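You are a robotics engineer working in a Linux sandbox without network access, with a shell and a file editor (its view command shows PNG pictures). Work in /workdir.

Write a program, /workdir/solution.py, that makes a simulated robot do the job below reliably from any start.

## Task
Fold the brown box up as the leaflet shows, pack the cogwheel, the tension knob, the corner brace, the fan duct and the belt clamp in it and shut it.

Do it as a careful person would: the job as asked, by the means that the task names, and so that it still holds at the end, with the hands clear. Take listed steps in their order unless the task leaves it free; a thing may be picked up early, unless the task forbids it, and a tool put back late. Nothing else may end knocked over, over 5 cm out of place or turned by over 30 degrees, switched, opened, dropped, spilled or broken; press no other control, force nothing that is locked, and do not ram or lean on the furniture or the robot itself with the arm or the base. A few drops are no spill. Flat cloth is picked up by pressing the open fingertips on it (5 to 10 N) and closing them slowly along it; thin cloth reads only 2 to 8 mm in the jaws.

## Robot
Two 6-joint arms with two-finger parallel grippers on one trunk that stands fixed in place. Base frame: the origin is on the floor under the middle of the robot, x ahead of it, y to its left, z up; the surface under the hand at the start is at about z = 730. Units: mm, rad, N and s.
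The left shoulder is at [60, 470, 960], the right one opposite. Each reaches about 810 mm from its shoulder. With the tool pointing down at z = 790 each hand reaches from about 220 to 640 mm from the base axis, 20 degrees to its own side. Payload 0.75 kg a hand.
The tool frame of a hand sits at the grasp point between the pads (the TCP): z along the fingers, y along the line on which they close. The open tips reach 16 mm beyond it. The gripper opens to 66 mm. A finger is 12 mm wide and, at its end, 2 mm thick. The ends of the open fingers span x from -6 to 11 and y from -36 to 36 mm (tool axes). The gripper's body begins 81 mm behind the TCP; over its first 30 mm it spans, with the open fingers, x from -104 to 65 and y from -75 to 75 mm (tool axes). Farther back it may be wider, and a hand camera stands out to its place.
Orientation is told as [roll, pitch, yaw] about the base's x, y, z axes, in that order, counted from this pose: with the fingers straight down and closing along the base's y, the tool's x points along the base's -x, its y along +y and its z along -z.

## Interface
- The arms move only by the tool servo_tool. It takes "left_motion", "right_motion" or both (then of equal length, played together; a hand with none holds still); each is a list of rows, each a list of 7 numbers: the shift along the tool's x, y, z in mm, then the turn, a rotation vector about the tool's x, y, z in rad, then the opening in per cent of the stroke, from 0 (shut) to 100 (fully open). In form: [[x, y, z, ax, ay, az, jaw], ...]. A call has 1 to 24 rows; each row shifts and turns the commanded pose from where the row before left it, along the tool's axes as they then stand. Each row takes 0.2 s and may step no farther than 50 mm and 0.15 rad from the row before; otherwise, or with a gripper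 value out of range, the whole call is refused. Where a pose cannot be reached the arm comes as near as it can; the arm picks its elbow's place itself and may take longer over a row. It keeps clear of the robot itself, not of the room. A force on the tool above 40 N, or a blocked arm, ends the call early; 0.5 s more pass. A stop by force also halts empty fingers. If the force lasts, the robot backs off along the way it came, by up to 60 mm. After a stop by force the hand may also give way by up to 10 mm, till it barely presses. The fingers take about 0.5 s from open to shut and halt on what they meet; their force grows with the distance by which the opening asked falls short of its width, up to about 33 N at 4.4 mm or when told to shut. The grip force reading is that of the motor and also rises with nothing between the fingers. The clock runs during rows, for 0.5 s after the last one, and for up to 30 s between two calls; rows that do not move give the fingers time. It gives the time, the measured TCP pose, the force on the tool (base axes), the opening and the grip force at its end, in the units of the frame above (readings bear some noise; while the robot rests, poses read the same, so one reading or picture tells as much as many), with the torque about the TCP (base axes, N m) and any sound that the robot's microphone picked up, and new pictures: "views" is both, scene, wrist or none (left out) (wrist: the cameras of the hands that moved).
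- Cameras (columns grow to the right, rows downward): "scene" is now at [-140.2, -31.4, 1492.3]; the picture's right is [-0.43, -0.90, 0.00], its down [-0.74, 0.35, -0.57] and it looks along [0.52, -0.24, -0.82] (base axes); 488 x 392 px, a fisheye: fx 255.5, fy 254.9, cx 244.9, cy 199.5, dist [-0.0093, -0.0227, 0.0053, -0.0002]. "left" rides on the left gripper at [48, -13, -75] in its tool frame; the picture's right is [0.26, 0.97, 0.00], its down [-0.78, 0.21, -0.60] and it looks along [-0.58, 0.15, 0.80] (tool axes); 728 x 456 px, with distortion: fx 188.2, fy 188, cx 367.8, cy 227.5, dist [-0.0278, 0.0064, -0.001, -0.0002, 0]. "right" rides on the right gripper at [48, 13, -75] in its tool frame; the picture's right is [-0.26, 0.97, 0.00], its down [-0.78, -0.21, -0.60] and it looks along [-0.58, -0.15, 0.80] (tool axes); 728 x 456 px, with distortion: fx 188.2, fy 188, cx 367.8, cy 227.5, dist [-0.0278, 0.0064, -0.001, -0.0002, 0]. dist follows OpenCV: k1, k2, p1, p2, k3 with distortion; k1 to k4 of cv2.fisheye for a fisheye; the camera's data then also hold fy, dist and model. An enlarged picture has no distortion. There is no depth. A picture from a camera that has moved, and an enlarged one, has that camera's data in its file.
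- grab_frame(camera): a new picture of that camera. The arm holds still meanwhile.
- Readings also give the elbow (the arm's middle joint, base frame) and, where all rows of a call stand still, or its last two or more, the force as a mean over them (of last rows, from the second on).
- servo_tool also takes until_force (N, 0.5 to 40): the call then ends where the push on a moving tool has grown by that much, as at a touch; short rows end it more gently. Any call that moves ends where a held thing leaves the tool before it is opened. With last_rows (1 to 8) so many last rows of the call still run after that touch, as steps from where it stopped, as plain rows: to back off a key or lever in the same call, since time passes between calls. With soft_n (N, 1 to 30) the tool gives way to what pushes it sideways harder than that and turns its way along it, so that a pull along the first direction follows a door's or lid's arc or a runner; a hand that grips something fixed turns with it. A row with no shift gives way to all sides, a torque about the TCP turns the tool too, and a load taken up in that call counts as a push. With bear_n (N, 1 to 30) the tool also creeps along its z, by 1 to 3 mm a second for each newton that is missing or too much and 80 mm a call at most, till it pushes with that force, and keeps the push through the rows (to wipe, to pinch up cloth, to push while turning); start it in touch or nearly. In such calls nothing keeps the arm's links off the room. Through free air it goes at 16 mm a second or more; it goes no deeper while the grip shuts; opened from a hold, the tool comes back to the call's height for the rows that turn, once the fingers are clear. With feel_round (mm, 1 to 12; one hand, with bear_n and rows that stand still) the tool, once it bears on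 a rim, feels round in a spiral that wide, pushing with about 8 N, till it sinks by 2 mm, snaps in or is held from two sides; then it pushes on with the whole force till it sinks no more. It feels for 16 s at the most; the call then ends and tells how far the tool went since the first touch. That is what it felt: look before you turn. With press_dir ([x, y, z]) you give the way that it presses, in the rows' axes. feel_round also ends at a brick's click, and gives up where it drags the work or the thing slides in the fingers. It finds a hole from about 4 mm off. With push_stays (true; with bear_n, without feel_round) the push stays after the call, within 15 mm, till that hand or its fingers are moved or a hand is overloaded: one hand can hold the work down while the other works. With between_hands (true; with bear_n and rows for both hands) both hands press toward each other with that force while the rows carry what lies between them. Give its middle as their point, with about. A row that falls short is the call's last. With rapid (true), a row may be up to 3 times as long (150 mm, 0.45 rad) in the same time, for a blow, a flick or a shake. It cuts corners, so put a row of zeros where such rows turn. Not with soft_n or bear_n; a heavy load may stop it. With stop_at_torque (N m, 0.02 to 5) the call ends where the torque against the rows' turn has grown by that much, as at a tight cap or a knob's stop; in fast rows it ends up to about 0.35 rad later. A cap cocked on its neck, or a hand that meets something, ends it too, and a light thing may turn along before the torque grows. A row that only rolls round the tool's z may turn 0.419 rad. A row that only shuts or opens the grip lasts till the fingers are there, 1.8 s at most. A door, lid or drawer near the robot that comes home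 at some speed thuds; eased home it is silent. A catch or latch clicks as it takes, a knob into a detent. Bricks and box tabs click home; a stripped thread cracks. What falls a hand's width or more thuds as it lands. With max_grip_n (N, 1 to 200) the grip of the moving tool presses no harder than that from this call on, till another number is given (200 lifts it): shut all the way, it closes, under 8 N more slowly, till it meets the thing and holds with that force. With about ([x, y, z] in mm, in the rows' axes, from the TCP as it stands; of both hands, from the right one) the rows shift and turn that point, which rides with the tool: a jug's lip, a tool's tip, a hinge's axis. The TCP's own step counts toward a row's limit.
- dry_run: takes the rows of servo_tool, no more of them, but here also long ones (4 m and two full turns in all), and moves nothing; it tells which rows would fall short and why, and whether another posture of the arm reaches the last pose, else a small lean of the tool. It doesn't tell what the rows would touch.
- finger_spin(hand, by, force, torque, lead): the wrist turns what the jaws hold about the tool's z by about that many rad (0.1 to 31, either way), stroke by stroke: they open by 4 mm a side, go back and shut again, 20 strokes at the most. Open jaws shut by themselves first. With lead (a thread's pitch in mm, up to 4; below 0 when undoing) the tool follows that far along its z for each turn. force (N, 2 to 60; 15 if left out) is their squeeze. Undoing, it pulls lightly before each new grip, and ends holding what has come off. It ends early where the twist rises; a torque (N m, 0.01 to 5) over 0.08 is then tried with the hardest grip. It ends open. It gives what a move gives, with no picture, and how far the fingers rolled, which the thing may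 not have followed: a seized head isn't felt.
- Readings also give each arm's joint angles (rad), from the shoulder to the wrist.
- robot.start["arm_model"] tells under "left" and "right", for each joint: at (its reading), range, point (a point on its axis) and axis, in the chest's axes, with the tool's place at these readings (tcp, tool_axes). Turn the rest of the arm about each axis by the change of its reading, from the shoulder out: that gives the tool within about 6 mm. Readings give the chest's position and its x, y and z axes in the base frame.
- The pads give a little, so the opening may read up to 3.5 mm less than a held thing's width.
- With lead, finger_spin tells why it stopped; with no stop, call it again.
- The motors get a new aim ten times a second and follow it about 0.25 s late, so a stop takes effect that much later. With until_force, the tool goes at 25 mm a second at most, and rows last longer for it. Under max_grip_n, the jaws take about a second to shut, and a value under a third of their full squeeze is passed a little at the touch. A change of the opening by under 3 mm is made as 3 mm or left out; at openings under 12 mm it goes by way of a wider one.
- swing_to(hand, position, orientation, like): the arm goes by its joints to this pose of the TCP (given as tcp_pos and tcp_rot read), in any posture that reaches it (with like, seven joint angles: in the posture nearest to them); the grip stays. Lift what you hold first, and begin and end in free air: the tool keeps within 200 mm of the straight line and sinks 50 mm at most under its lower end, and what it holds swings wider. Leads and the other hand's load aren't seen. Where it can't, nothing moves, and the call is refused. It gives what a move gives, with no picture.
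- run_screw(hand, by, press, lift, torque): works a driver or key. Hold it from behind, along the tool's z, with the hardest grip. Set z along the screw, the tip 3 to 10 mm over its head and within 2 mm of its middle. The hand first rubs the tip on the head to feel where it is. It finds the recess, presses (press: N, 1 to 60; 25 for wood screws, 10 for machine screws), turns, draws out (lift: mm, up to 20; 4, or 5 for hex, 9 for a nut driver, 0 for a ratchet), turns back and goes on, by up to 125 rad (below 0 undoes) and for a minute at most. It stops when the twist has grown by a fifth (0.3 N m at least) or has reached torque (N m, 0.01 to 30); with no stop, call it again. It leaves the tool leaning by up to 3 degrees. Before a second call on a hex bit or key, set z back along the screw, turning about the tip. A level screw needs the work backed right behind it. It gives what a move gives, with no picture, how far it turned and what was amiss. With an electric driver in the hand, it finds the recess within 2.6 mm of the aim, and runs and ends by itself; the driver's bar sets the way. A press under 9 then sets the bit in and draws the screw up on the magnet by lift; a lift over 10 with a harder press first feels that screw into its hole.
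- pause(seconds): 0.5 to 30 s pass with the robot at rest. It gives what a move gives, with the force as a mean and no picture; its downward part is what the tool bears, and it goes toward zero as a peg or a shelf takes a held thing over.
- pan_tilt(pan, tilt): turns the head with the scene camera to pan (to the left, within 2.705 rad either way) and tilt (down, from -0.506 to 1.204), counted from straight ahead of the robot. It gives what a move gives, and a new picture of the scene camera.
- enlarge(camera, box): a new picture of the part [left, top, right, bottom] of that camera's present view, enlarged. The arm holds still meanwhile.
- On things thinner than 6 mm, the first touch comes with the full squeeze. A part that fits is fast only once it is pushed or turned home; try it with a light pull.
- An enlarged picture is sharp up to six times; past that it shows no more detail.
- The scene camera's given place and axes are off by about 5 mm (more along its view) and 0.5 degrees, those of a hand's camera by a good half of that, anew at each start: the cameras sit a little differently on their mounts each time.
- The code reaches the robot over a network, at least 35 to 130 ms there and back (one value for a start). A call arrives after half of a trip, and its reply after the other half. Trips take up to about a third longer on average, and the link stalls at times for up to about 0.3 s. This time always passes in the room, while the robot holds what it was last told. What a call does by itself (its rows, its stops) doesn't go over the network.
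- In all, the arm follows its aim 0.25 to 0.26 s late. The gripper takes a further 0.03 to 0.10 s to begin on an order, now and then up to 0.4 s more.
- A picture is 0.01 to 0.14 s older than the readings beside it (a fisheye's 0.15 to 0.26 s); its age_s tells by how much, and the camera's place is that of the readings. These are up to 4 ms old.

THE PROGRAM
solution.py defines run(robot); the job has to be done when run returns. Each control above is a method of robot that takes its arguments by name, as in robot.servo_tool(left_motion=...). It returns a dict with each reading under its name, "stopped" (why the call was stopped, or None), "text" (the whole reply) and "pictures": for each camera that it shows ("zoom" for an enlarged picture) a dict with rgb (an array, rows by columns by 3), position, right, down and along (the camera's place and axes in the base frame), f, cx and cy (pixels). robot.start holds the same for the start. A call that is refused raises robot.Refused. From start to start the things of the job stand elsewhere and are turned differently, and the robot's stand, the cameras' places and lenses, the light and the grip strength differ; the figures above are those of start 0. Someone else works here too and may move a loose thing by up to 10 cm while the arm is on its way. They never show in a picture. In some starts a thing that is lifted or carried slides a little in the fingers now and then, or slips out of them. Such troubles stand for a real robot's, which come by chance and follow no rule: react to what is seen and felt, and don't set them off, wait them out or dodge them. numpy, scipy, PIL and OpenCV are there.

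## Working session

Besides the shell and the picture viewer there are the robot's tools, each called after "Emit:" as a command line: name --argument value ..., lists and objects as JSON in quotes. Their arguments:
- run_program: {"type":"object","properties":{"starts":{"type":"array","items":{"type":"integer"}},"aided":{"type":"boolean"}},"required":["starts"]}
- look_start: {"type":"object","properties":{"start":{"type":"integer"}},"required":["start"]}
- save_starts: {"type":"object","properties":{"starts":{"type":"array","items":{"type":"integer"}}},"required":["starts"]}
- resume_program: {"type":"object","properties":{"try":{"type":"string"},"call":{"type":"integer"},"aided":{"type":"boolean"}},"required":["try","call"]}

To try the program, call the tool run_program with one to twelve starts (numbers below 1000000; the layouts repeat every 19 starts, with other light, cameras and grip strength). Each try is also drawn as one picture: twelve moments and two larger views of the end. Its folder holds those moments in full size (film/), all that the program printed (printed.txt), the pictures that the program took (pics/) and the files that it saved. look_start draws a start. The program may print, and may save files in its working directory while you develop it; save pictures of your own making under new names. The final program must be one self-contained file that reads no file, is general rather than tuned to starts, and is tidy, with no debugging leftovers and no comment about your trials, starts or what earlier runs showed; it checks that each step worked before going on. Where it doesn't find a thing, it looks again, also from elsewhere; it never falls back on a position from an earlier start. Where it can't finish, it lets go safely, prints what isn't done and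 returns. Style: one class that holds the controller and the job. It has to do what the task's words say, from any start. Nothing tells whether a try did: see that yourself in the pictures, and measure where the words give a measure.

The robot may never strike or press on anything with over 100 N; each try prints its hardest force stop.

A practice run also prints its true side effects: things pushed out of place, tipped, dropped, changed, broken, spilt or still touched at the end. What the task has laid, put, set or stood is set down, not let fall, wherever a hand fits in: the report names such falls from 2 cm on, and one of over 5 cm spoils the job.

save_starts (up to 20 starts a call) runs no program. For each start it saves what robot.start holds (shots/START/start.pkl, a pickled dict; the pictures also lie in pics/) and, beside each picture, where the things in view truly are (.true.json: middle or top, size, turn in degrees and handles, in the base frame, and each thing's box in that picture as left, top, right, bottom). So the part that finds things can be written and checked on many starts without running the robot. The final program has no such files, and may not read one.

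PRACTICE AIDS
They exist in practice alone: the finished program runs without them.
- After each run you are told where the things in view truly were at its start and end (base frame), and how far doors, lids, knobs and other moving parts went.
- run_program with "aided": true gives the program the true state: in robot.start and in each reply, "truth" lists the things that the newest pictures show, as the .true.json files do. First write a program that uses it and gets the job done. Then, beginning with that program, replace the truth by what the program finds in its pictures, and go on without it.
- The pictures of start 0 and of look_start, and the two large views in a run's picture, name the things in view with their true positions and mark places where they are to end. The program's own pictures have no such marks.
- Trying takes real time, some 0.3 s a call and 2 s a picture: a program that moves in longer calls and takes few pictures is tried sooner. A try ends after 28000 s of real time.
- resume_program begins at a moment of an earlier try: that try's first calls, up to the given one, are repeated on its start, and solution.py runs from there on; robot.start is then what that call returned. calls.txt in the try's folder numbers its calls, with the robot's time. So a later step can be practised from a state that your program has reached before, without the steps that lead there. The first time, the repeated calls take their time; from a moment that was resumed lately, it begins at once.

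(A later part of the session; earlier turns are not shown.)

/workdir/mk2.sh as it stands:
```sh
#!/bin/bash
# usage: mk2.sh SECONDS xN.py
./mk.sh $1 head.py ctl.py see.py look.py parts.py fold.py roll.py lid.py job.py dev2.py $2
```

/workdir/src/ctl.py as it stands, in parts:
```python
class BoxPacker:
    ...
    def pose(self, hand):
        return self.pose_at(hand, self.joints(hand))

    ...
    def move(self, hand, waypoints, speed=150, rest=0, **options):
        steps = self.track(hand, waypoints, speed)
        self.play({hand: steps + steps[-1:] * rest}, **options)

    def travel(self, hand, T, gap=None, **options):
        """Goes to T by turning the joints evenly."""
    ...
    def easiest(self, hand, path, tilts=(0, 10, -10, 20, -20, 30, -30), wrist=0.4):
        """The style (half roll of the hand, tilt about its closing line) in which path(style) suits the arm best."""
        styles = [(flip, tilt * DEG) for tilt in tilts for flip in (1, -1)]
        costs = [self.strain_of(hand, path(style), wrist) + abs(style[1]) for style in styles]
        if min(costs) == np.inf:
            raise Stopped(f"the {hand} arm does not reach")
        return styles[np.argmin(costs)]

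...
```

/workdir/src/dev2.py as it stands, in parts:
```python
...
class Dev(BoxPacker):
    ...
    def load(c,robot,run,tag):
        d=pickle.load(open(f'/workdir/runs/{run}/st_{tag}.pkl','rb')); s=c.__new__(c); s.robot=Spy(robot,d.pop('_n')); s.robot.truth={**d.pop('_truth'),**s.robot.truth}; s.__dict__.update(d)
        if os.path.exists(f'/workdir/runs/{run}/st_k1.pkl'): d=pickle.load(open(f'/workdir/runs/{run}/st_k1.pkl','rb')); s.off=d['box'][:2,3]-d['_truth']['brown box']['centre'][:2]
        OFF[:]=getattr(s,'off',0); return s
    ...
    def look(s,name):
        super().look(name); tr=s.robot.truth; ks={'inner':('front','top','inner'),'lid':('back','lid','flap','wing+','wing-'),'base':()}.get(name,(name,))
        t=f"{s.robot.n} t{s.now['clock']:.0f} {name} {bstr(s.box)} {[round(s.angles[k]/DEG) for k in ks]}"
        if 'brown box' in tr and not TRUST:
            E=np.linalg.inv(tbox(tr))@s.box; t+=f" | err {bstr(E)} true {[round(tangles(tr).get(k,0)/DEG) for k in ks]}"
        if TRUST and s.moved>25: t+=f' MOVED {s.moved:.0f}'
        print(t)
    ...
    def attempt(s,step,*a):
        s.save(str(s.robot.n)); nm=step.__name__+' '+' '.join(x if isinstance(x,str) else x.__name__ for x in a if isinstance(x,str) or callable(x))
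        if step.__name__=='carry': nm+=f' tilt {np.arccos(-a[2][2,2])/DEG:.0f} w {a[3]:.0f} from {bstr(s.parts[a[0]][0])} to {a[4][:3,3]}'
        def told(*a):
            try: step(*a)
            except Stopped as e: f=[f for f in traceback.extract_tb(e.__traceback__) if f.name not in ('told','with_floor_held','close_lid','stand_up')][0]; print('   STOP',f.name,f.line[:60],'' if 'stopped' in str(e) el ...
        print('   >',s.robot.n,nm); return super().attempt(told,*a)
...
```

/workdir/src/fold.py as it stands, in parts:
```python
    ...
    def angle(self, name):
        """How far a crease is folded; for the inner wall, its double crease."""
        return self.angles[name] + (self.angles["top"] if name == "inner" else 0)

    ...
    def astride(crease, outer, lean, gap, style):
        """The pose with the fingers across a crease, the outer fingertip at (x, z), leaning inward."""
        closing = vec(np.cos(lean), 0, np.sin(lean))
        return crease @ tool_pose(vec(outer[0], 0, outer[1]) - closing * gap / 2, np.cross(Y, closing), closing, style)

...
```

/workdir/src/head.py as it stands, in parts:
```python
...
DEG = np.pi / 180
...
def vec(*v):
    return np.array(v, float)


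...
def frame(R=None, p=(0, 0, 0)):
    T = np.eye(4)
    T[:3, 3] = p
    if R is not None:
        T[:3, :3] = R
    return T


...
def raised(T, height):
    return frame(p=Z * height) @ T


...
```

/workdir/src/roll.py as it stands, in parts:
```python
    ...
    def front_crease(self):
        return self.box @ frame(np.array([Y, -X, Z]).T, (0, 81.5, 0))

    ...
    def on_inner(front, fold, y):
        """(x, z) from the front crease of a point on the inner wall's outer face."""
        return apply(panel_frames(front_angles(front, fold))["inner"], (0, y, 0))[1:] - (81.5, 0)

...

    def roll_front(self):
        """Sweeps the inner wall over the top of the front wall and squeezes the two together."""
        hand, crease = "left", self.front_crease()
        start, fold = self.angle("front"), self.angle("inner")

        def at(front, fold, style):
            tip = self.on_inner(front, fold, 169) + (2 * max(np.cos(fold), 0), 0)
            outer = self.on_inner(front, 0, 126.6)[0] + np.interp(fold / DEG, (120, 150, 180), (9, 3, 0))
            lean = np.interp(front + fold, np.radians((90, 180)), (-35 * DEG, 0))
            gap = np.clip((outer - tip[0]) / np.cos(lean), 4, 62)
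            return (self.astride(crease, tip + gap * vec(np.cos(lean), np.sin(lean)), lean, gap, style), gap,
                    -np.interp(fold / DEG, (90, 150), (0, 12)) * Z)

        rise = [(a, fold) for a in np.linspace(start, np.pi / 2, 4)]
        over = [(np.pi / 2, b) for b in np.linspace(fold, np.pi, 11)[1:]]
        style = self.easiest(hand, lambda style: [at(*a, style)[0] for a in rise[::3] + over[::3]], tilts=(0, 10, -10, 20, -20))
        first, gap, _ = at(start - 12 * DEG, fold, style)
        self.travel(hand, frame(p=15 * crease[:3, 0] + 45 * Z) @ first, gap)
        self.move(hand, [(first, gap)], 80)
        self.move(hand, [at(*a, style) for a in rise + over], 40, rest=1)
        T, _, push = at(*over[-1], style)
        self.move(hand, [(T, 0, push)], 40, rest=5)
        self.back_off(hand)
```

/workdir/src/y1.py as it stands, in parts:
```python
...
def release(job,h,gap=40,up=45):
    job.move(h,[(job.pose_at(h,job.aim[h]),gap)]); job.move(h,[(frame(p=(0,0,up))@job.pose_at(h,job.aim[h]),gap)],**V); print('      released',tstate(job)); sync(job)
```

```bash
cd /workdir; ./lg 059 2 5 | cut -c1-900; ./lg 059_start1 6 6 | head -70 | cut -c1-220
```

```text
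##### 059_start1 
== 2 the far side (call 47, cpu 10) (318,-154,6.0) [0] > 50 lever side+ (306,-156,6.0) [16] > 67 lever side+ (293,-158,6.0) [29] > 84 stand_up side+ (289,-161,6.0) [84]
== 3 the near side (call 98, cpu 11) (289,-161,6.0) [0] > 104 shift (387,-162,0.0) [0] > 113 lever side- (391,-163,0.0) [21] > 129 lever side- (402,-162,-1.0) [32] > 145 stand_up side- (401,-164,-1.0) [88]
== 4 the front ears (call 160, cpu 12) (401,-164,-1.0) [-1] > 166 shift (366,-183,0.0) [-1] > 175 turn_ear front ear+ (366,-187,2.0) [90] (366,-187,2.0) [-12] > 192 turn_ear front ear- (341,-204,-10.0) [80] MOVED 30 > 208 shift (361,-187,0.0) [80] > 217 turn_ear front ear- (341,-205,-13.0) [78] MOVED 27 > 231 shift (361,-187,0.0) [78]
== 5 the back ears (call 240, cpu 14) (361,-187,0.0) [-1] > 244 turn_ear back ear+ (362,-178,-4.0) [88] (362,-178,-4.0) [-13] > 261 turn_ear back ear- (347,-164,4.0) [85] > 277 shift (357,-183,0.0) [85] END {'inner': 0, 'top': 0, 'front': 0, 'front ear+': 90, 'back': 0, 'side-': 88, 'lid': 0, 'flap': 0, 'wing-': 0, 'side+': 84, 'back ear-': 85, 'back ear+': 88, 'front ear-': 78, 'wing+': 0}
##### 059_start3 
== 2 the far side (call 48, cpu 10) (297,-275,-8.0) [0] > 51 lever side+ (285,-275,-8.0) [13] > 67 draw side+ (331,-275,-12.0) [13] MOVED 46 > 75 lever side+ (316,-273,-12.0) [26] > 91 lever side+ (295,-271,-10.0) [48] > 107 stand_up side+ (290,-272,-10.0) [82]
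== 3 the near side (call 121, cpu 12) (290,-272,-10.0) [0] > 127 shift (388,-163,0.0) [0] > 136 lever side- (394,-163,0.0) [20] > 152 lever side- (399,-162,-1.0) [36] > 168 stand_up side- (398,-163,-1.0) [86]
== 4 the front ears (call 182, cpu 13) (398,-163,-1.0) [-1] > 188 shift (362,-184,0.0) [-1] > 197 turn_ear front ear+ (363,-191,3.0) [88] (363,-191,3.0) [-5] > 214 turn_ear front ear- (351,-200,-2.0) [88] > 230 shift (361,-187,0.0) [88]
== 5 the back ears (call 239, cpu 14) (361,-187,0.0) [-1] > 243 turn_ear back ear+ (362,-183,-2.0) [90] (362,-183,-2.0) [-6] > 260 turn_ear back ear- (350,-176,4.0) [86] > 276 shift (360,-186,1.0) [86] END {'side+': 82, 'back ear+': 90, 'front ear+': 88, 'back': 0, 'front': 0, 'wing+': 0, 'top': 0, 'inner': 0, 'lid': 0, 'side-': 86, 'front ear-': 88, 'back ear-': 86, 'wing-': 0, 'flap': 0}
##### 059_start6 
== 2 the far side (call 47, cpu 10) (431,-216,-36.0) [0] > 50 lever side+ (421,-210,-36.0) [17] > 66 lever side+ (409,-204,-36.0) [28] > 82 stand_up side+ (403,-203,-35.0) [84]
== 3 the near side (call 96, cpu 11) (403,-203,-35.0) [0] > 102 shift (386,-162,0.0) [0] > 111 lever side- (395,-162,-1.0) [19] > 127 lever side- !! 135 (right hand):  40 N STOP lever self.move(hand, [(T, max(gap - 12, 0), press) for T, gap in (404,-162,-1.0) [21] > 142 lever side- (421,-162,-1.0) [32] > 160 shift (390,-165,1.0) [32] > 169 stand_up side- (391,-164,1.0) [85]
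== 4 the front ears (call 183, cpu 13) (391,-164,1.0) [-1] > 189 shift (365,-185,0.0) [-1] > 198 turn_ear front ear+ (367,-187,2.0) [91] (367,-187,2.0) [-1] > 215 turn_ear front ear- (360,-194,-2.0) [87]
== 5 the back ears (call 228, cpu 14) (360,-194,-2.0) [-1] > 232 turn_ear back ear+ (362,-189,-4.0) [90] (362,-189,-4.0) [-1] > 249 turn_ear back ear- (352,-180,2.0) [87] END {'side-': 85, 'back ear-': 87, 'lid': 0, 'wing+': 0, 'flap': 0, 'back': 0, 'wing-': 0, 'front': 0, 'top': 0, 'side+': 83, 'front ear-': 87, 'inner': 0, 'front ear+': 91, 'back ear+': 90}
##### 059_start8 
== 2 the far side (call 47, cpu 10) (318,-179,-23.0) [0] > 50 lever side+ (307,-176,-23.0) [9] > 66 lever side+ (290,-169,-22.0) [17] > 82 draw side+ (332,-178,-27.0) [16] MOVED 43 > 90 lever side+ (317,-171,-27.0) [26] > 106 lever side+ (297,-163,-26.0) [45] > 122 draw side+ (341,-181,-29.0) [44] MOVED 48 > 130 stand_up side+ (336,-182,-29.0) [83]
== 3 the near side (call 144, cpu 11) (336,-182,-29.0) [0] > 150 shift (385,-160,-1.0) [0] > 159 lever side- (385,-160,-1.0) [2] > 175 lever side- (393,-160,-2.0) [20] > 191 lever side- (405,-161,-2.0) [31] > 207 stand_up side- (403,-159,-2.0) [89]
== 4 the front ears (call 222, cpu 13) (403,-159,-2.0) [-1] > 228 shift (361,-185,0.0) [-1] > 237 turn_ear front ear+ (361,-193,4.0) [88] (361,-193,4.0) [-15] > 254 turn_ear front ear- (308,-231,-25.0) [64] MOVED 65 > 270 carry fan duct left tilt 0 w 40 from (343,66,26.0) to [440. 200. 751.]
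fan duct:  (343,67,28.0) (array([342.1,  65.2]), 27.0, 0) (308,-231,-25.0) [64] > 287 shift (361,-185,0.0) [64] > 296 turn_ear front ear- (330,-216,-20.0) [73] MOVED 44 > 310 shift (362,-185,-1.0) [73] > 319 turn_ear front ear- (340,-207,-14.0) [78] MOVED 31 > 333 shift (361,-186,-1.0) [78]
== 5 the back ears (call 342, cpu 17) (361,-186,-1.0) [-1] > 346 turn_ear back ear+ (383,-173,-14.0) [80] MOVED 26 > 361 shift (365,-184,-2.0) [80] > 370 turn_ear back ear+ (366,-188,-2.0) [92] (366,-188,-2.0) [-12] > 386 turn_ear back ear- (314,-162,24.0) [66] MOVED 58 > 402 shift (360,-187,0.0) [66] > 411 turn_ear back ear- (349,-182,5.0) [87] > 425 shift (360,-185,0.0) [87] END {'front': 0, 'top': 0, 'inner': 0, 'side-': 89, 'front ear-': 78, 'side+': 83, 'wing+': 0, 'back ear+': 92, 'lid': 0, 'back': 0, 'front ear+': 88, 'back ear-': 87, 'wing-': 0, 'flap': 0}
##### 059_start1 
== 6 the front wall (call 288, cpu 15)
290 r [ 34.6 146.6 145.3] [-25.  119.3 152.3] w 65.9 F [ -9.9 -16.7  -2. ] (357,-183,0.0) [0, 0, 0] (357,-183,0.0) [0, 0, 0]
292 r [ -31.  -181.1  282.9] [ -31.2 -247.   282.9] w 65.9 F [9.7 3.  3.5] (357,-183,0.0) [0, 0, 0] > 293 shift
294 r [68.2  2.1 87.1] [98.   2.  87.1] w 29.8 F [-8.6 -7.8  0.9] (357,-183,0.0) [0, 0, 0]
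295 r [67.9  2.  27.2] [97.7  2.  27.2] w 29.8 F [2.3 1.3 3.6] (357,-183,0.0) [0, 0, 0]
296 r [87.9  1.4 27.4] [89.8  1.3 27.4] w 1.9 F [ 5.   3.2 11.3] (350,-184,1.0) [0, 0, 0]
297 r [86.7  2.7 27.1] [88.6  2.7 27.1] w 1.9 F [-8.6 -8.9  3.2] (330,-132,0.0) [0, 0, 0]
298 r [72.5  4.7 87.8] [102.3   4.6  87.8] w 29.8 F [ 0.7 -0.3 -6.6] (330,-131,0.0) [0, 0, 0]
299 r [  -5.4 -233.8  284. ] [  -5.3 -299.7  283.9] w 65.9 F [9.3 2.6 1.9] (330,-131,0.0) [0, 0, 0]
301 r [ 35.6 136.1 140. ] [-24.1 108.6 144.4] w 65.9 F [-4.9 -9.8  0.1] (330,-131,0.0) [0, 0, 0] (330,-131,0.0) [0, 0, 0] > 302 lever inner
303 r [ -4.9 183.   57.8] [ -5.  123.5  63.9] w 59.8 F [ -4.9 -11.7   2.1] (330,-131,0.0) [0, 0, 0]
304 r [ -5.1 183.3   3.4] [ -4.9 123.9   9.9] w 59.8 F [-3.3 -8.   3.3] (330,-131,0.0) [0, 0, 0]
305 r [ -4.9 183.3   0.9] [ -4.6 125.    7. ] w 58.6 F [ 3.8  9.  10.6] (330,-131,0.0) [0, 0, 0]
306 r [ -5.8 176.6   1.3] [ -5.8 117.1   7.3] w 59.8 F [ 9.4 19.7 -5.6] (330,-132,0.0) [0, 0, 0]
307 r [ -5.2 176.3   1.2] [ -5.1 116.6   3.9] w 59.8 F [ 7.8 15.1 16.4] (330,-132,0.0) [0, 0, 0]
308 r [ -5.5 176.9   0.6] [ -5.4 116.8   3.4] w 60.2 F [ 9.  18.5 20.6] (330,-133,0.0) [0, 0, 0]
309 r [ -5.3 175.7   1. ] [ -5.6 119.8   3.6] w 56.0 F [ 8.1 16.8 19.9] (329,-134,0.0) [0, 0, 0]
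310 r [ -4.7 166.9  29.7] [ -5.5 125.6   4.6] w 48.3 F [ 7.  13.  18.8] (330,-138,1.0) [0, 13, 26]
312 r [ -3.3 168.7  32. ] [ -3.6 127.    6.9] w 48.6 F [-2.6 -2.3  2.3] (329,-140,1.0) [0, 0, 10]
313 r [ -7.1 158.7  94. ] [ -7.3 111.9  65.7] w 54.7 F [ 7.   8.6 -5.6] (329,-141,1.0) [0, 0, 10]
314 r [ -5.9 159.4 112.2] [ -6.4 112.7  83.8] w 54.7 F [-0.5 -0.8 -6.1] (329,-141,1.0) [0, 0, 10]
315 r [  -7.2 -223.1  283.9] [  -8.3 -289.   283.5] w 65.9 F [10.1  2.5  2.4] (329,-141,1.0) [0, 0, 10]
317 r [ 32.9 136.3 141.3] [-26.7 108.7 145.7] w 65.9 F [ -8.8 -17.4  -1.8] (329,-141,1.0) [0, 0, 10] (329,-141,1.0) [0, 0, 10] > 318 with_floor_held lift_front
319 r [ -2.1 -37.5  74.4] [ -9.8 -37.6  74.4] w 7.7 F [ 7.5  5.7 -5.5] (329,-141,1.0) [0, 0, 10]
320 r [  0.3 -37.6  14. ] [ -7.4 -37.6  13.9] w 7.7 F [-5.6 -2.3  5.2] (329,-141,1.0) [0, 0, 10]
321 r [  0.6 -37.3   4.9] [ -7.1 -37.3   4.8] w 7.7 F [-1.2  1.5 14.2] (329,-141,1.0) [0, 0, 10]
322 l [  1.5 190.4  62.3] [  1.4 147.7  98. ] w 55.7 F [-5.5  7.9  4.2] (329,-141,1.0) [0, 0, 10]
323 l [ -0.1 184.4  10.6] [ -0.3 141.8  46.5] w 55.7 F [-3.8  6.8  4.5] (329,-141,1.0) [0, 0, 10]
324 l [ -0.4 166.8   2.7] [ -0.  123.9  38.7] w 56.0 F [-4.1  8.   5.9] (329,-141,1.0) [2, 2, 11]
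325 l [  0.4 160.6  20.7] [  0.5 117.5  56.4] w 56.0 F [-0.7  3.1 -6.5] (329,-141,1.0) [9, 6, 16]
326 l [ 2.1 71.6 75.6] [  2.4  28.8 111.8] w 56.0 F [-6.9 12.4  2.4] (329,-141,1.0) [90, 8, 18]
328 l [  0.9 183.1 120.1] [  1.3 140.3 155.8] w 55.7 F [ 4.3 -5.8 -5.3] (329,-141,1.0) [91, 3, 12]
329 r [  1.  -37.   73.4] [ -6.7 -36.9  73.3] w 7.7 F [ 0.2 -0.5 -6.9] (330,-140,1.0) [91, 3, 12]
330 r [  0.5 -37.4  96.3] [ -7.2 -37.3  96.2] w 7.7 F [-0.2  0.  -7.2] (330,-140,1.0) [50, 3, 12]
331 r [  -8.7 -223.6  284.7] [ -10.  -289.4  284.4] w 65.9 F [ 1.7  1.3 -5.3] (330,-140,1.0) [50, 3, 12]
332 l [ 10.6 572.1 283.9] [  9.7 506.2 284.1] w 65.9 F [ 9.3 -3.1  2.4] (330,-140,1.0) [50, 3, 12]
334 r [ 32.9 135.1 142.1] [-26.7 107.4 146.6] w 65.9 F [ -9.  -16.8  -2.7] (330,-140,1.0) [50, 3, 12] (330,-140,1.0) [50, 3, 12] > 335 with_floor_held roll_front
336 r [ -0.9 -35.8  73.3] [ -8.3 -35.8  73.3] w 7.4 F [ 8.5  5.3 -5.7] (330,-140,1.0) [50, 3, 12]
337 r [  1.1 -36.9  12.6] [ -6.3 -36.9  12.6] w 7.4 F [-4.6 -3.6  5.3] (330,-140,1.0) [50, 3, 12]
338 r [  1.5 -36.4   4.8] [ -5.9 -36.4   4.7] w 7.4 F [ 1.4  2.2 16.1] (330,-140,1.0) [50, 3, 12]
339 l [  1.  165.2 105.7] [  1.  161.7 108.1] w 4.2 F [-4.8  7.8  3.1] (330,-140,1.0) [50, 3, 12]
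340 l [ -0.2 150.3  61.7] [ -0.1 146.9  64.1] w 4.2 F [-4.8  7.8  4.9] (330,-140,1.0) [50, 3, 12]
342 l [ 0.4 88.6  8.3] [ 0.4 78.4  8.2] w 10.2 F [  6.1 -13.3  12.5] (330,-140,1.0) [78, 8, 14]
343 l [ 0.6 83.5 10. ] [ 0.6 81.3 10. ] w 2.2 F [  7.4 -15.   12.7] (330,-140,1.0) [87, 0, 6]
344 l [-2.1 91.7 72.9] [-2.  75.4 72.9] w 16.3 F [ 4.5 -7.4 -5. ] (330,-140,1.0) [77, 8, 12]
345 r [ 2.6 -9.7 72.9] [-4.8 -9.7 72.9] w 7.4 F [-0.  -0.9 -7.1] (330,-167,1.0) [58, 8, 12]
346 r [ 1.2 -9.6 96. ] [-6.2 -9.6 95.9] w 7.4 F [-0.8  1.  -5.8] (330,-167,1.0) [58, 8, 12]
347 r [  -7.6 -195.   282.9] [  -8.7 -260.6  282.7] w 65.6 F [ 0.5  1.6 -5.8] (330,-169,1.0) [58, 8, 12]
348 l [ -3.4 119.1  93.9] [ -3.3 102.8  93.9] w 16.3 F [-1.7  1.6 -5. ] (330,-169,1.0) [51, 8, 12]
349 l [ 10.3 604.1 284.1] [  9.4 538.2 284.2] w 65.9 F [ 8.1 -2.9  1.5] (330,-169,1.0) [51, 8, 12]
351 r [ 35.4 149.5 141.6] [-23.9 122.5 148.6] w 65.6 F [ -9.8 -17.3  -0.9] (330,-169,1.0) [50, 8, 12] (330,-169,1.0) [51, 8, 12] MOVED 29
353 r [ -10.3 -196.9  282.6] [ -11.3 -262.5  282.7] w 65.6 F [7.6 2.8 3.3] (330,-169,1.0) [50, 8, 12] > 354 shift
355 r [68.   3.4 89. ] [97.8  3.4 89.1] w 29.8 F [-8.3 -7.6  2.2] (330,-169,1.0) [50, 8, 12]
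356 r [68.   3.5 27.7] [97.8  3.5 27.9] w 29.8 F [1.3 1.6 4.4] (330,-169,1.0) [50, 8, 12]
357 r [87.2  0.9 26.4] [89.1  0.9 26.4] w 1.9 F [ 3.5  4.3 10.8] (324,-169,2.0) [50, 8, 12]
358 r [87.1  1.9 26.9] [89.   1.9 26.9] w 1.9 F [-9.  -9.7  3.7] (331,-133,1.0) [50, 8, 12]
359 r [71.8  3.1 86.1] [101.6   2.6  86.2] w 29.8 F [ 0.8 -0.2 -5.2] (331,-132,1.0) [50, 8, 12]
360 r [ -10.5 -232.7  285.8] [ -11.5 -298.6  285.7] w 65.9 F [9.2 3.1 1.8] (331,-132,1.0) [50, 8, 12]
362 r [ 35.2 136.6 138.7] [-24.4 108.9 143.2] w 65.9 F [ -9.3 -17.9  -1.5] (331,-132,1.0) [50, 8, 12] (331,-132,1.0) [50, 8, 12] > 363 with_floor_held roll_front
364 r [ -1.9 -38.3  73.6] [ -9.3 -38.3  73.5] w 7.4 F [ 7.9  5.3 -5.6] (331,-132,1.0) [50, 8, 12]
365 r [  0.3 -37.8  13.5] [ -7.1 -37.8  13.5] w 7.4 F [-6.  -3.9  5. ] (331,-132,1.0) [50, 8, 12]
366 r [  1.4 -36.8   4.9] [ -6.  -36.8   4.7] w 7.4 F [ 2.2  0.4 20. ] (331,-132,1.0) [50, 8, 12]
367 l [  1.8 161.6 110. ] [  1.8 158.7 112.1] w 3.5 F [-3.6  6.4  3.2] (331,-132,1.0) [50, 8, 12]
368 l [  1.6 147.7  64.9] [  1.6 144.9  67. ] w 3.5 F [-4.4  7.6  4.7] (331,-132,1.0) [50, 8, 12]
370 l [-2.2 87.3 11.5] [-2.2 76.7 11.4] w 10.6 F [  4.9 -11.2  15.3] (331,-132,1.0) [81, 4, 9]
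371 l [-3.  84.1 11.7] [-3.  82.2 11.7] w 1.9 F [ 4.7 -8.5 16.4] (331,-133,0.0) [88, -4, 3]
372 l [-5.9 92.6 74.5] [-5.5 76.7 74.4] w 16.0 F [ 0.3  1.6 -6.6] (331,-133,0.0) [77, 6, 13]
373 r [ 1.1 -8.3 73.6] [-6.3 -8.3 73.5] w 7.4 F [-0.9  0.4 -6.1] (332,-160,1.0) [59, 6, 13]
374 r [ 1.4 -8.6 96.4] [-6.  -8.5 96.3] w 7.4 F [-1.8 -1.  -6.6] (332,-160,1.0) [59, 6, 13]
```

```bash
cd /workdir; ls old/src5; grep -n "def roll" -A48 old/src5/roll.py | head -120; ls runs | tail -40 | tr '\n' ' '
```

```text
base.py
ctl.py
dev.py
e1.py
e2.py
fit0.py
fold.py
head.py
lev.py
lid.py
roll.py
see.py
vis.py
x1.py
x10.py
x11.py
x12.py
x13.py
x14.py
x15.py
x16.py
x17.py
x18.py
x19.py
x2.py
x20.py
x3.py
x4.py
x5.py
x6.py
x7.py
x8.py
x9.py
y1.py
47:    def roll_front(self, style):
48-        hand, crease = "left", self.front_crease()
49-
50-        def inner_at(tip, lean, gap):
51-            return self.astride(crease, tip + gap * vec(np.cos(lean), np.sin(lean)), lean, gap, style), gap
52-
53-        def at(front, fold):
54-            tip = self.on_inner(front, fold, 169) + (2 * max(np.cos(fold), 0), 0)
55-            outer = self.on_inner(front, 0, 126.6)[0] + np.interp(fold / DEG, (120, 150, 180), (9, 3, 0))
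56-            lean = np.interp(front + fold, np.radians((90, 180)), (-35 * DEG, 0))
57-            gap = np.clip((outer - tip[0]) / np.cos(lean), 4, 62)
58-            return inner_at(tip, lean, gap) + (-np.interp(fold / DEG, (90, 150), (0, 12)) * Z,)
59-
60-        start, fold = self.angle("front"), self.angle("inner")
61-        first, gap, _ = at(start - 12 * DEG, fold)
62-        self.travel(hand, frame(p=15 * crease[:3, 0] + 45 * Z) @ first, gap)
63-        self.move(hand, [(first, gap)], 80)
64-        self.move(hand, [at(a, fold) for a in np.linspace(start, np.pi / 2, 4)], 40, **V); sf(self, 'rise')
65-        for chunk in np.array_split(np.linspace(fold, np.pi, 11)[1:], 5):
66-            self.move(hand, [at(np.pi / 2, b) for b in chunk], 40, **V); sf(self, f'over {chunk[-1]/DEG:.0f}')
67-        T, _, push = at(np.pi / 2, np.pi)
68-        self.move(hand, [(T, 0, push)], 40, rest=3, **V); sf(self, 'pinch')
031_start18 032_start18 033_start18 034_start18 035_start18 036_start18 037_start18 038_start18 039_start18 040_start18 041_start18 042_start18 043_start18 044_start18 045_start18 046_start18 047_start18 048_start18 049_start18 050_start18 051_start18 052_start18 053_start18 054_start18 055_start18 056_start18 057_start1 057_start10 057_start17 057_start6 058_start16 058_start25 058_start29 058_start48 058_start54 058_start6 059_start1 059_start3 059_start6 059_start8 
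```

```bash
cd /workdir; cat runs/038_start18/printed.txt | cut -c1-200 | tail -22; echo; for r in 3 6 8; do ./lg 059_start$r 6 6 | grep -A9 "roll_front" | grep " l \[" | grep -v "28[0-9]\.[0-9]\]" | head -12 | cut -c1-150; echo; done
```

```text
135 =>  box [334.0, -146.0, 731.0] 1.0 tilt 0 | back ear+=86 back ear-=84 inner=2 side+=85 side-=86 top=10 front ear-=90 front ear+=87
-0.35 1 [-0.9 -0.   0.3]
  138 rise in [-3.9 85.6] out [11.7 76.4] F [-5.3 14.   2.3] box [334.0, -147.0, 731.0] -179.0 0 [87, 13, 2, 0, 0] 
  139 over 45 in [-27.9  79.9] out [ 9.4 67.9] F [-4.  16.2  3.5] box [334.0, -147.0, 731.0] -179.0 0 [91, 32, 12, 0, 0] 
  140 over 79 in [-42.4  60. ] out [ 9.2 55.9] F [-4.8 13.4  4.6] box [334.0, -147.0, 731.0] -179.0 0 [91, 64, 13, 0, 0] 
  141 over 113 in [-41.3  35.5] out [10.5 35.4] F [ 1.5 -1.3  7.5] box [334.0, -147.0, 731.0] -179.0 0 [89, 98, 14, 0, 0] 
  142 over 146 in [-26.2  10.1] out [ 6.7 10.3] F [0.8 0.7 5.2] box [334.0, -147.0, 731.0] -179.0 0 [89, 98, 59, 0, 0] 
  143 over 180 in [-18.2   9.8] out [0.3 9.5] F [  6.5 -22.6  10.5] box [334.0, -145.0, 731.0] -179.0 0 [88, 81, 85, 0, 0] 
  144 pinch in [-8.9  8.8] out [-0.4  8.8] F [-2.8  2.2 10.9] box [334.0, -145.0, 731.0] -179.0 0 [90, 72, 108, 0, 0] 
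[] dict_keys(['stopped', 'text', 'clock', 'left_tcp_pos', 'left_tcp_rot', 'left_wrist_force', 'left_mean force', 'left_ft_torque', 'left_width', 'left_grip_force', 'left_joint angles', 'left_elbow', '
149 => end box [334.0, -146.0, 732.0] 1.0 tilt 0 | back ear+=86 back ear-=84 side+=90 side-=88 top=76 inner=103 front=90 front ear+=90
[saved front at call 150, t=362.0]

355 l [ -1.2 159.7 108.4] [ -1.2 162.4 106.5] w 3.3 F [-2.6  8.8  3.1] (332,-150,2.0) [50, 1, 13]
356 l [  1.2 147.1  64.5] [  1.1 149.8  62.6] w 3.3 F [-2.7  7.5  6.2] (332,-150,2.0) [50, 1, 13]
358 l [ 0.2 72.  19.9] [ 0.1 83.5 19.9] w 11.5 F [  3.8 -12.1  19.1] (332,-150,2.0) [90, -9, 1]
359 l [ 0.8 79.9 19.4] [ 0.8 81.8 19.4] w 1.9 F [-2.4  7.7 21.3] (332,-150,2.0) [91, -9, 0]
360 l [-8.1 74.  79.1] [-8.4 90.3 79.4] w 16.3 F [ 0.7  1.3 -6.5] (332,-150,2.0) [80, 2, 11]
384 l [  0.3 167.4 104.9] [  0.3 164.7 106.8] w 3.3 F [-5.4  8.3  3.1] (333,-132,0.0) [50, 1, 11]
385 l [ -0.1 151.6  60.4] [ -0.1 148.9  62.3] w 3.3 F [-4.2  8.2  5.8] (333,-132,0.0) [50, 1, 11]
387 l [-0.7 83.1 20.8] [-0.6 65.  21.2] w 18.1 F [  8.7 -18.   16.4] (333,-132,0.0) [89, 93, 67]
388 l [-0.9 83.5 20.3] [-0.8 65.4 20.6] w 18.1 F [  6.  -14.8  15.1] (333,-132,0.0) [89, 92, 68]
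389 l [-5.7 84.8 85.4] [-5.5 63.  86. ] w 21.8 F [  8.3 -17.9  -3.5] (333,-132,0.0) [52, 51, 35]
400 l [  0.1 141.3  98.4] [  0.3 108.8 111. ] w 34.8 F [-5.2  9.7  2. ] (333,-131,0.0) [52, 51, 35]
401 l [  0.3 127.5  53.7] [ 0.3 95.1 66.4] w 34.8 F [-5.6  9.7  2.9] (333,-131,0.0) [52, 51, 35] !! 402 (left hand):  54 N

333 l [  0.1 168.5 107.1] [  0.1 164.9 109.7] w 4.5 F [-4.   5.9  3.8] (334,-145,2.0) [50, 1, 13]
334 l [ -1.  153.9  60.4] [ -1.  150.3  63. ] w 4.5 F [-4.4  6.9  5. ] (334,-145,2.0) [50, 1, 13]
336 l [-2.9 83.4 11.6] [-2.9 72.6 11.6] w 10.8 F [ 0.5 -2.3  9.1] (334,-144,2.0) [90, 70, 107]
337 l [-2.2 82.8 10.7] [-2.2 74.8 10.6] w 8.0 F [ 3.3 -9.6 10.7] (333,-144,2.0) [90, 72, 108]
338 l [-9.8 87.1 73. ] [-10.  71.  73.] w 16.1 F [-0.9  1.3 -6. ] (333,-143,2.0) [52, 43, 60]
350 l [  0.4 145.1  95.4] [  0.4 103.5 106.3] w 43.0 F [-4.7 11.8  1.6] (332,-144,2.0) [52, 43, 60]
351 l [  0.5 130.   51.5] [ 0.5 88.4 62.4] w 43.0 F [-3.9 11.9  3.6] (332,-144,2.0) [52, 43, 60]
352 l [ 0.6 82.5 40.2] [ 0.5 50.  41.9] w 32.5 F [  4.8 -22.3  27.1] (332,-144,2.0) [91, 4, 110]
353 l [ 0.5 82.  41.1] [ 0.3 51.  42.8] w 31.1 F [  0.1 -13.1  27.4] (332,-144,2.0) [91, 4, 111]
354 l [ -8.4  84.8 104.5] [ -8.7  47.8 106.9] w 37.1 F [  6.  -18.1  -2.2] (332,-144,2.0) [52, 30, 66]
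365 l [  1.7 141.5  95.1] [  1.8 103.4 106.8] w 39.9 F [-3.7  9.5  3.4] (332,-144,2.0) [52, 30, 66]
366 l [  1.5 128.7  51.7] [ 1.6 90.6 63.5] w 39.9 F [-4.5 11.4  3.8] (332,-144,2.0) [52, 30, 66] !! 367 (left hand):  41 N

487 l [ -0.1 162.2 107.3] [ -0.1 166.2 104.5] w 4.8 F [-3.   8.5  4.5] (332,-150,1.0) [50, 4, 10]
488 l [ -0.8 147.2  64. ] [ -0.8 151.2  61.3] w 4.8 F [-2.2  7.5  5.8] (332,-150,1.0) [50, 4, 10] :: 490 ["left hand out of reach, approached as far a
490 l [-2.3 59.1 17.9] [-2.5 92.1 18.4] w 33.0 F [-1.7  6.  11.6] (332,-151,1.0) [78, 8, 10] STOP roll_front self.move(hand, [at(*a, style) for a in r
492 l [-7.6 81.9 56.8] [ -7.1 120.8  58.6] w 39.0 F [ 0.4  1.1 -6.8] (327,-173,2.0) [57, 7, 10]
495 l [-6.9 85.7 71. ] [ -5.6 124.7  72.8] w 39.0 F [ 0.6  0.4 -6.5] (327,-177,3.0) [56, 7, 10]
516 l [  1.5 163.7 107. ] [  1.5 160.  109.6] w 4.5 F [-4.   5.5  4.6] (330,-132,0.0) [50, 7, 10]
517 l [  0.9 148.   63.2] [  0.9 144.3  65.8] w 4.5 F [-4.9  7.   4.4] (330,-132,0.0) [50, 7, 10]
519 l [-1.2 87.5  9. ] [-1.1 77.3  8.8] w 10.2 F [  5.  -13.1  14.1] (330,-133,0.0) [82, 10, 14]
520 l [-0.7 85.   9.2] [-0.6 82.3  9.1] w 2.7 F [  5.3 -10.2  15.2] (330,-133,0.0) [85, 4, 12]
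521 l [-3.7 91.7 71.3] [-3.4 76.1 71.1] w 15.6 F [ 0.7  1.2 -6.4] (330,-133,0.0) [78, 8, 10]
544 l [  0.5 162.7 108.4] [  0.5 159.5 110.7] w 3.9 F [-4.6  6.9  3.4] (330,-132,0.0) [50, 8, 10]
545 l [  0.3 148.3  64.1] [  0.3 145.1  66.3] w 3.9 F [-4.2  6.6  4.6] (330,-133,0.0) [50, 8, 10]
```

```bash
cd /workdir
python3 - <<'E'
s=open('src/roll.py').read()
i=s.index('    def roll_front(self):')
s=s[:i]+'''    def sink(self, hand, T, gap, force, **options):
        """Pushes down harder and harder till the tool has got down to T; tells the force that it took."""
        while True:
            self.move(hand, [(T, gap, -force * Z)], 40, rest=1, **options)
            missing = self.pose(hand)[2, 3] - T[2, 3]
            if missing < 1.5 or force >= 30:
                return force
            force = min(force + 1 + missing, 30)

    def roll_front(self):
        """Sweeps the inner wall over the top of the front wall, squeezes the two together and drags the tabs down."""
        hand, crease = "left", self.front_crease()
        start, fold = self.angle("front"), self.angle("inner")

        def at(front, fold, style):
            tip = self.on_inner(front, fold, np.interp(fold / DEG, (100, 150), (160, 171))) + (2 * max(np.cos(fold), 0), 0)
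            outer = self.on_inner(front, 0, 126.6)[0] + np.interp(fold / DEG, (120, 150), (9, 4))
            lean = np.interp(front + fold, np.radians((90, 180)), (-35 * DEG, 0))
            gap = np.clip((outer - tip[0]) / np.cos(lean), 14, 62)
            return (self.astride(crease, tip + gap * vec(np.cos(lean), np.sin(lean)), lean, gap, style), gap,
                    -np.interp(fold / DEG, (80, 130), (0, 10)) * Z)

        def pinched(z, style):
            return self.astride(crease, (1.5, z), 0, 10, style)

        rise = [(a, fold) for a in np.linspace(start, np.pi / 2, 4)]
        over = [(np.pi / 2, b) for b in np.linspace(fold, 154 * DEG, 10)[1:]]
        style = self.easiest(hand, lambda style: [at(*a, style)[0] for a in rise[::3] + over[::4]] + [pinched(3, style)],
                             tilts=(0, 10, -10, 20, -20))
        first, gap, _ = at(start - 12 * DEG, fold, style)
        self.travel(hand, frame(p=15 * crease[:3, 0] + 45 * Z) @ first, gap)
        self.move(hand, [(first, gap)], 80)
        self.move(hand, [at(*a, style) for a in rise], 40)
        for part in (over[:4], over[4:7]):
            self.move(hand, [at(*a, style) for a in part], 30)
        T, gap, _ = at(*over[-1], style)
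        for deeper in (0, 2, 4):
            force = self.sink(hand, raised(T, -deeper), gap, 10)
            self.move(hand, [(pinched(10 - deeper, style), 0, -min(force, 14) * Z)], 25, rest=4)
            if self.now[hand + "_width"] < 11:
                break
        for grip in (20, 14, 10, 7):
            self.move(hand, [(pinched(3, style), 0, -22 * Z)], 40, rest=2, grip=grip)
        self.move(hand, [(pinched(3, style), 24, -10 * Z)], 20, rest=2)
        self.move(hand, [(pinched(3, style), 24), (pinched(70, style), 24)], 80)
'''
open('src/roll.py','w').write(s)
E
cat > src/x24.py <<'E'
TRUST=True; TRACE=('front','top','inner')
def run(robot):
    d=Dev.load(robot,'059_start1','335')
    d.attempt(d.with_floor_held,d.roll_front); d.look('inner')
E
./mk2.sh 900 x24.py; ls runs/059_start*/st_* | sed 's/.*start//; s/st_//; s/.pkl//' | tr '\n' ' '; grep -h "roll_front$" runs/059_start*/log.txt | tr '\n' ' '
```

```text
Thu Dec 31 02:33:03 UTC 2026
1/104 1/113 1/129 1/145 1/166 1/175 1/192 1/208 1/217 1/23 1/231 1/244 1/261 1/277 1/293 1/302 1/318 1/335 1/35 1/354 1/363 1/382 1/391 1/410 1/419 1/438 1/447 1/466 1/475 1/492 1/50 1/500 1/515 1/532 1/549 1/560 1/571 1/582 1/593 1/604 1/615 1/626 1/67 1/84 1/k0 1/k1 1/k2 1/k3 1/k4 1/k5 1/k6 3/107 3/127 3/136 3/152 3/168 3/188 3/197 3/214 3/23 3/230 3/243 3/260 3/276 3/292 3/309 3/318 3/334 3/35 3/351 3/371 3/380 3/396 3/411 3/426 3/443 3/452 3/469 3/478 3/493 3/51 3/510 3/519 3/536 3/545 3/562 3/571 3/588 3/597 3/67 3/75 3/91 3/k0 3/k1 3/k2 3/k3 3/k4 3/k5 3/k6 6/102 6/111 6/127 6/142 6/160 6/169 6/189 6/198 6/215 6/23 6/232 6/249 6/270 6/287 6/296 6/312 6/329 6/346 6/35 6/361 6/376 6/391 6/408 6/419 6/430 6/441 6/452 6/463 6/474 6/485 6/50 6/66 6/82 6/k0 6/k1 6/k2 6/k3 6/k4 6/k5 6/k6 8/106 8/122 8/130 8/150 8/159 8/175 8/191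 8/207 8/228 8/23 8/237 8/254 8/270 8/287 8/296 8/310 8/319 8/333 8/346 8/35 8/361 8/370 8/386 8/402 8/411 8/425 8/441 8/450 8/466 8/483 8/50 8/503 8/512 8/531 8/540 8/559 8/568 8/587 8/596 8/615 8/624 8/643 8/652 8/66 8/671 8/680 8/699 8/708 8/727 8/736 8/755 8/764 8/783 8/792 8/82 8/90 8/k0 8/k1 8/k2 8/k3 8/k4 8/k5 8/k6    > 335 with_floor_held roll_front    > 363 with_floor_held roll_front    > 391 with_floor_held roll_front    > 419 with_floor_held roll_front    > 447 with_floor_held roll_front    > 475 with_floor_held roll_front    > 500 with_floor_held roll_front    > 515 with_floor_held roll_front    > 532 with_floor_held roll_front    > 351 with_floor_held roll_front    > 380 with_floor_held roll_front    > 396 with_floor_held roll_front    > 411 with_floor_held roll_front    > 426 with_floor_held roll_front    > 452 with_floor_held roll_front    > 478 with_floor_held roll_front    > 493 with_floor_held roll_front    > 519 with_floor_held roll_front    > 545 with_floor_held roll_front    > 571 with_floor_held roll_front    > 597 with_floor_held roll_front    > 329 with_floor_held roll_front    > 346 with_floor_held roll_front    > 361 with_floor_held roll_front    > 376 with_floor_held roll_front    > 391 with_floor_held roll_front    > 483 with_floor_held roll_front    > 512 with_floor_held roll_front    > 540 with_floor_held roll_front    > 568 with_floor_held roll_front    > 596 with_floor_held roll_front    > 624 with_floor_held roll_front    > 652 with_floor_held roll_front    > 680 with_floor_held roll_front    > 708 with_floor_held roll_front    > 736 with_floor_held roll_front    > 764 with_floor_held roll_front    > 792 with_floor_held roll_front 
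```

Emit:
resume_program --try "059_start1" --call 335 --aided true

```text
start 1: the program ran to its end; ended at 816 s after 24 calls; force stops 0; side effects: none; picture: runs/060_start1/film.png
truly, at the start (base frame, mm): brown box middle [323.0, -155.0, 731.0], turned -174.0 degrees; cogwheel middle [411.0, 16.0, 738.0], turned 160.0 degrees; brown box inside top [324.0, -157.0, 733.0], turned -174.0 degrees; tension knob middle [499.0, 68.0, 738.0], turned 29.0 degrees; corner brace middle [321.0, 162.0, 739.0], turned -71.0 degrees; fan duct middle [498.0, -4.0, 738.0], turned -153.0 degrees; belt clamp middle [409.0, 110.0, 738.0], turned 2.0 degrees; brown box inner wall middle [306.0, -1.0, 731.0], turned to -0.0 degrees (shut 90.0, open 0.0); top bearing middle [325.0, 260.0, 735.0], turned -90.0 degrees; brown box wall top middle [309.0, -26.0, 731.0], turned to -0.0 degrees (shut 90.0, open 0.0); hand knob middle [265.0, 260.0, 739.0], turned -90.0 degrees; bed spacer middle [390.0, 275.0, 738.0], turned -90.0 degrees; brown box front wall middle [312.0, -52.0, 731.0], turned to -0.0 degrees (shut 90.0, open 0.0); brown box left front ear middle [420.0, -37.0, 731.0], turned to -0.0 degrees (shut 90.0, open 0.0); brown box back wall middle [335.0, -259.0, 731.0], turned to -0.0 degrees (shut 90.0, open 0.0); brown box right side middle [215.0, -167.0, 731.0], turned to -0.0 degrees (shut 90.0, open 0.0)
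truly, at the end (base frame, mm): brown box middle [334.0, -141.0, 732.0], turned -179.0 degrees; cogwheel middle [484.0, 200.0, 738.0], turned 147.0 degrees; brown box inside top [335.0, -143.0, 733.0], turned -179.0 degrees; tension knob middle [499.0, 68.0, 738.0], turned 29.0 degrees; corner brace middle [321.0, 162.0, 739.0], turned -71.0 degrees; fan duct middle [405.0, 198.0, 738.0], turned -89.0 degrees; belt clamp middle [409.0, 110.0, 738.0], turned 2.0 degrees; brown box wall top middle [333.0, -62.0, 777.0], turned to 80.7 degrees (shut 90.0, open 0.0); brown box front wall middle [333.0, -59.0, 754.0], turned to 89.4 degrees (shut 90.0, open 0.0); brown box inner wall middle [333.0, -66.0, 755.0], turned to 98.3 degrees (shut 90.0, open 0.0); brown box left front ear middle [392.0, -62.0, 755.0], turned to 89.6 degrees (shut 90.0, open 0.0); brown box left side middle [421.0, -140.0, 754.0], turned to 88.8 degrees (shut 90.0, open 0.0); brown box right side middle [248.0, -142.0, 754.0], turned to 89.8 degrees (shut 90.0, open 0.0); brown box left back ear middle [397.0, -219.0, 754.0], turned to 87.9 degrees (shut 90.0, open 0.0); brown box right back ear middle [274.0, -222.0, 754.0], turned to 84.6 degrees (shut 90.0, open 0.0); brown box back wall middle [336.0, -245.0, 732.0], turned to 0.1 degrees (shut 90.0, open 0.0)
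truly, parts that move: brown box inner wall turns from 90 (shut) to 0 (open) degrees: -0 at the start, -0.1 to 109.2 on the way, 98.3 at the end; brown box wall top turns from 90 (shut) to 0 (open) degrees: -0 at the start, -0 to 97.6 on the way, 80.7 at the end; brown box front wall turns from 90 (shut) to 0 (open) degrees: -0 at the start, -0.1 to 91.7 on the way, 89.4 at the end; brown box left front ear turns from 90 (shut) to 0 (open) degrees: -0 at the start, -9.2 to 151.8 on the way, 89.6 at the end; brown box back wall turns from 90 (shut) to 0 (open) degrees: -0 at the start, -0.7 to 0.4 on the way, 0.1 at the end; brown box right side turns from 90 (shut) to 0 (open) degrees: -0 at the start, -0 to 147.7 on the way, 89.8 at the end; brown box lid turns from 90 (shut) to 0 (open) degrees: -0 at the start, -0.1 to 0.1 on the way, -0.1 at the end; brown box lid flap turns from 90 (shut) to 0 (open) degrees: 0 at the start, 0 to 0 on the way, 0 at the end
```

```bash
cd /workdir; cat runs/060*/log.txt | cut -c1-170
```

```text
   > 335 with_floor_held roll_front
     336 r [ -0.7 -35.9  73.6] [ -8.1 -35.9  73.5] w 7.4 F [ 7.9  6.2 -5.6] (330,-140,1.0) [50, 3, 12]
     337 r [  0.9 -36.9  12. ] [ -6.5 -36.9  12. ] w 7.4 F [-5.6 -4.3  5.3] (330,-140,1.0) [50, 3, 12]
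     338 r [  1.4 -36.7   4.4] [ -6.  -36.7   4.3] w 7.4 F [ 0.2  0.6 18.4] (330,-140,1.0) [50, 3, 12]
     339 l [  1.  166.8  92.9] [  1.  155.5 100.9] w 13.8 F [-3.4  7.1  4.5] (330,-140,1.0) [50, 3, 12]
     340 l [ -0.  152.5  49.4] [ -0.1 141.2  57.3] w 13.8 F [-4.   6.3  5.8] (330,-140,1.0) [50, 3, 12]
     341 l [ 1.7 92.5 72.5] [ 1.8 78.1 80.7] w 16.6 F [-6.6 13.2  2.6] (330,-140,1.0) [89, 4, 14]
     342 l [ 2.6 90.6 62.4] [ 2.8 48.9 66.9] w 41.9 F [-7.3 17.8  4.5] (330,-140,1.0) [92, 35, 29]
     343 l [ 1.8 94.5 32.1] [ 2.1 49.4 32.1] w 45.1 F [ 2.6 -3.   6.3] (330,-140,1.0) [87, 93, 32]
     344 l [-1.4 87.9 15.2] [-1.3 57.8 15.1] w 30.1 F [ 3.8 -8.4  6.4] (330,-140,1.0) [88, 98, 57]
     345 l [-0.6 83.6 11.7] [-0.6 75.3 11.7] w 8.3 F [ 4.  -9.7 11.8] (329,-140,1.0) [90, 71, 109]
     346 l [-1.2 83.3 10.5] [-1.2 75.  10.5] w 8.3 F [ 0.5 -3.  25.1] (329,-140,1.0) [90, 76, 104]
   :: 347 ['heard: click, click']
     347 l [-0.5 83.2  8. ] [-0.5 74.2  8. ] w 9.0 F [ 4.1 -9.5 21.5] (329,-140,1.0) [90, 81, 100]
     348 l [-1.8 83.9  3.1] [-1.8 74.9  3.1] w 9.0 F [-4.9 10.2 19.5] (329,-140,1.0) [90, 81, 99]
     349 l [-1.7 83.7  2.8] [-1.7 74.7  2.8] w 9.0 F [  7.8 -18.5  21.3] (329,-140,1.0) [90, 81, 99]
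     350 l [-2.1 94.1  4.1] [-2.1 71.4  3.7] w 22.7 F [-7.7 16.2 11.4] (330,-140,1.0) [89, 81, 98]
     351 l [ 1.3 90.3 69.8] [ 1.4 66.3 69.8] w 24.0 F [-1.3  1.  -6.7] (330,-140,1.0) [89, 81, 98]
     352 r [  4.2 -37.9  75.1] [ -3.2 -37.8  75. ] w 7.4 F [-0.6 -0.9 -6.5] (329,-140,1.0) [89, 81, 98]
     353 r [  3.2 -37.8  97. ] [ -4.2 -37.8  96.9] w 7.4 F [-0.5 -0.8 -6.9] (329,-140,1.0) [89, 81, 98]
     354 r [  -6.  -225.8  283.6] [  -7.3 -291.4  283.4] w 65.6 F [ 2.4  0.1 -4.6] (329,-140,1.0) [89, 81, 98]
     355 l [ 2.5 90.1 95.1] [ 2.6 66.1 95.1] w 24.0 F [-1.5  1.1 -5.6] (329,-140,1.0) [89, 81, 98]
     356 l [ 11.6 572.8 283.6] [ 10.4 506.9 283.7] w 65.9 F [ 8.4 -2.1  2.7] (329,-140,1.0) [89, 81, 98]
     358 r [ 34.6 137.7 139.8] [-24.8 110.1 144.6] w 65.6 F [ -9.  -17.8  -1.8] (329,-140,1.0) [89, 81, 98]
359 t816 inner (329,-140,1.0) [89, 81, 98]
```

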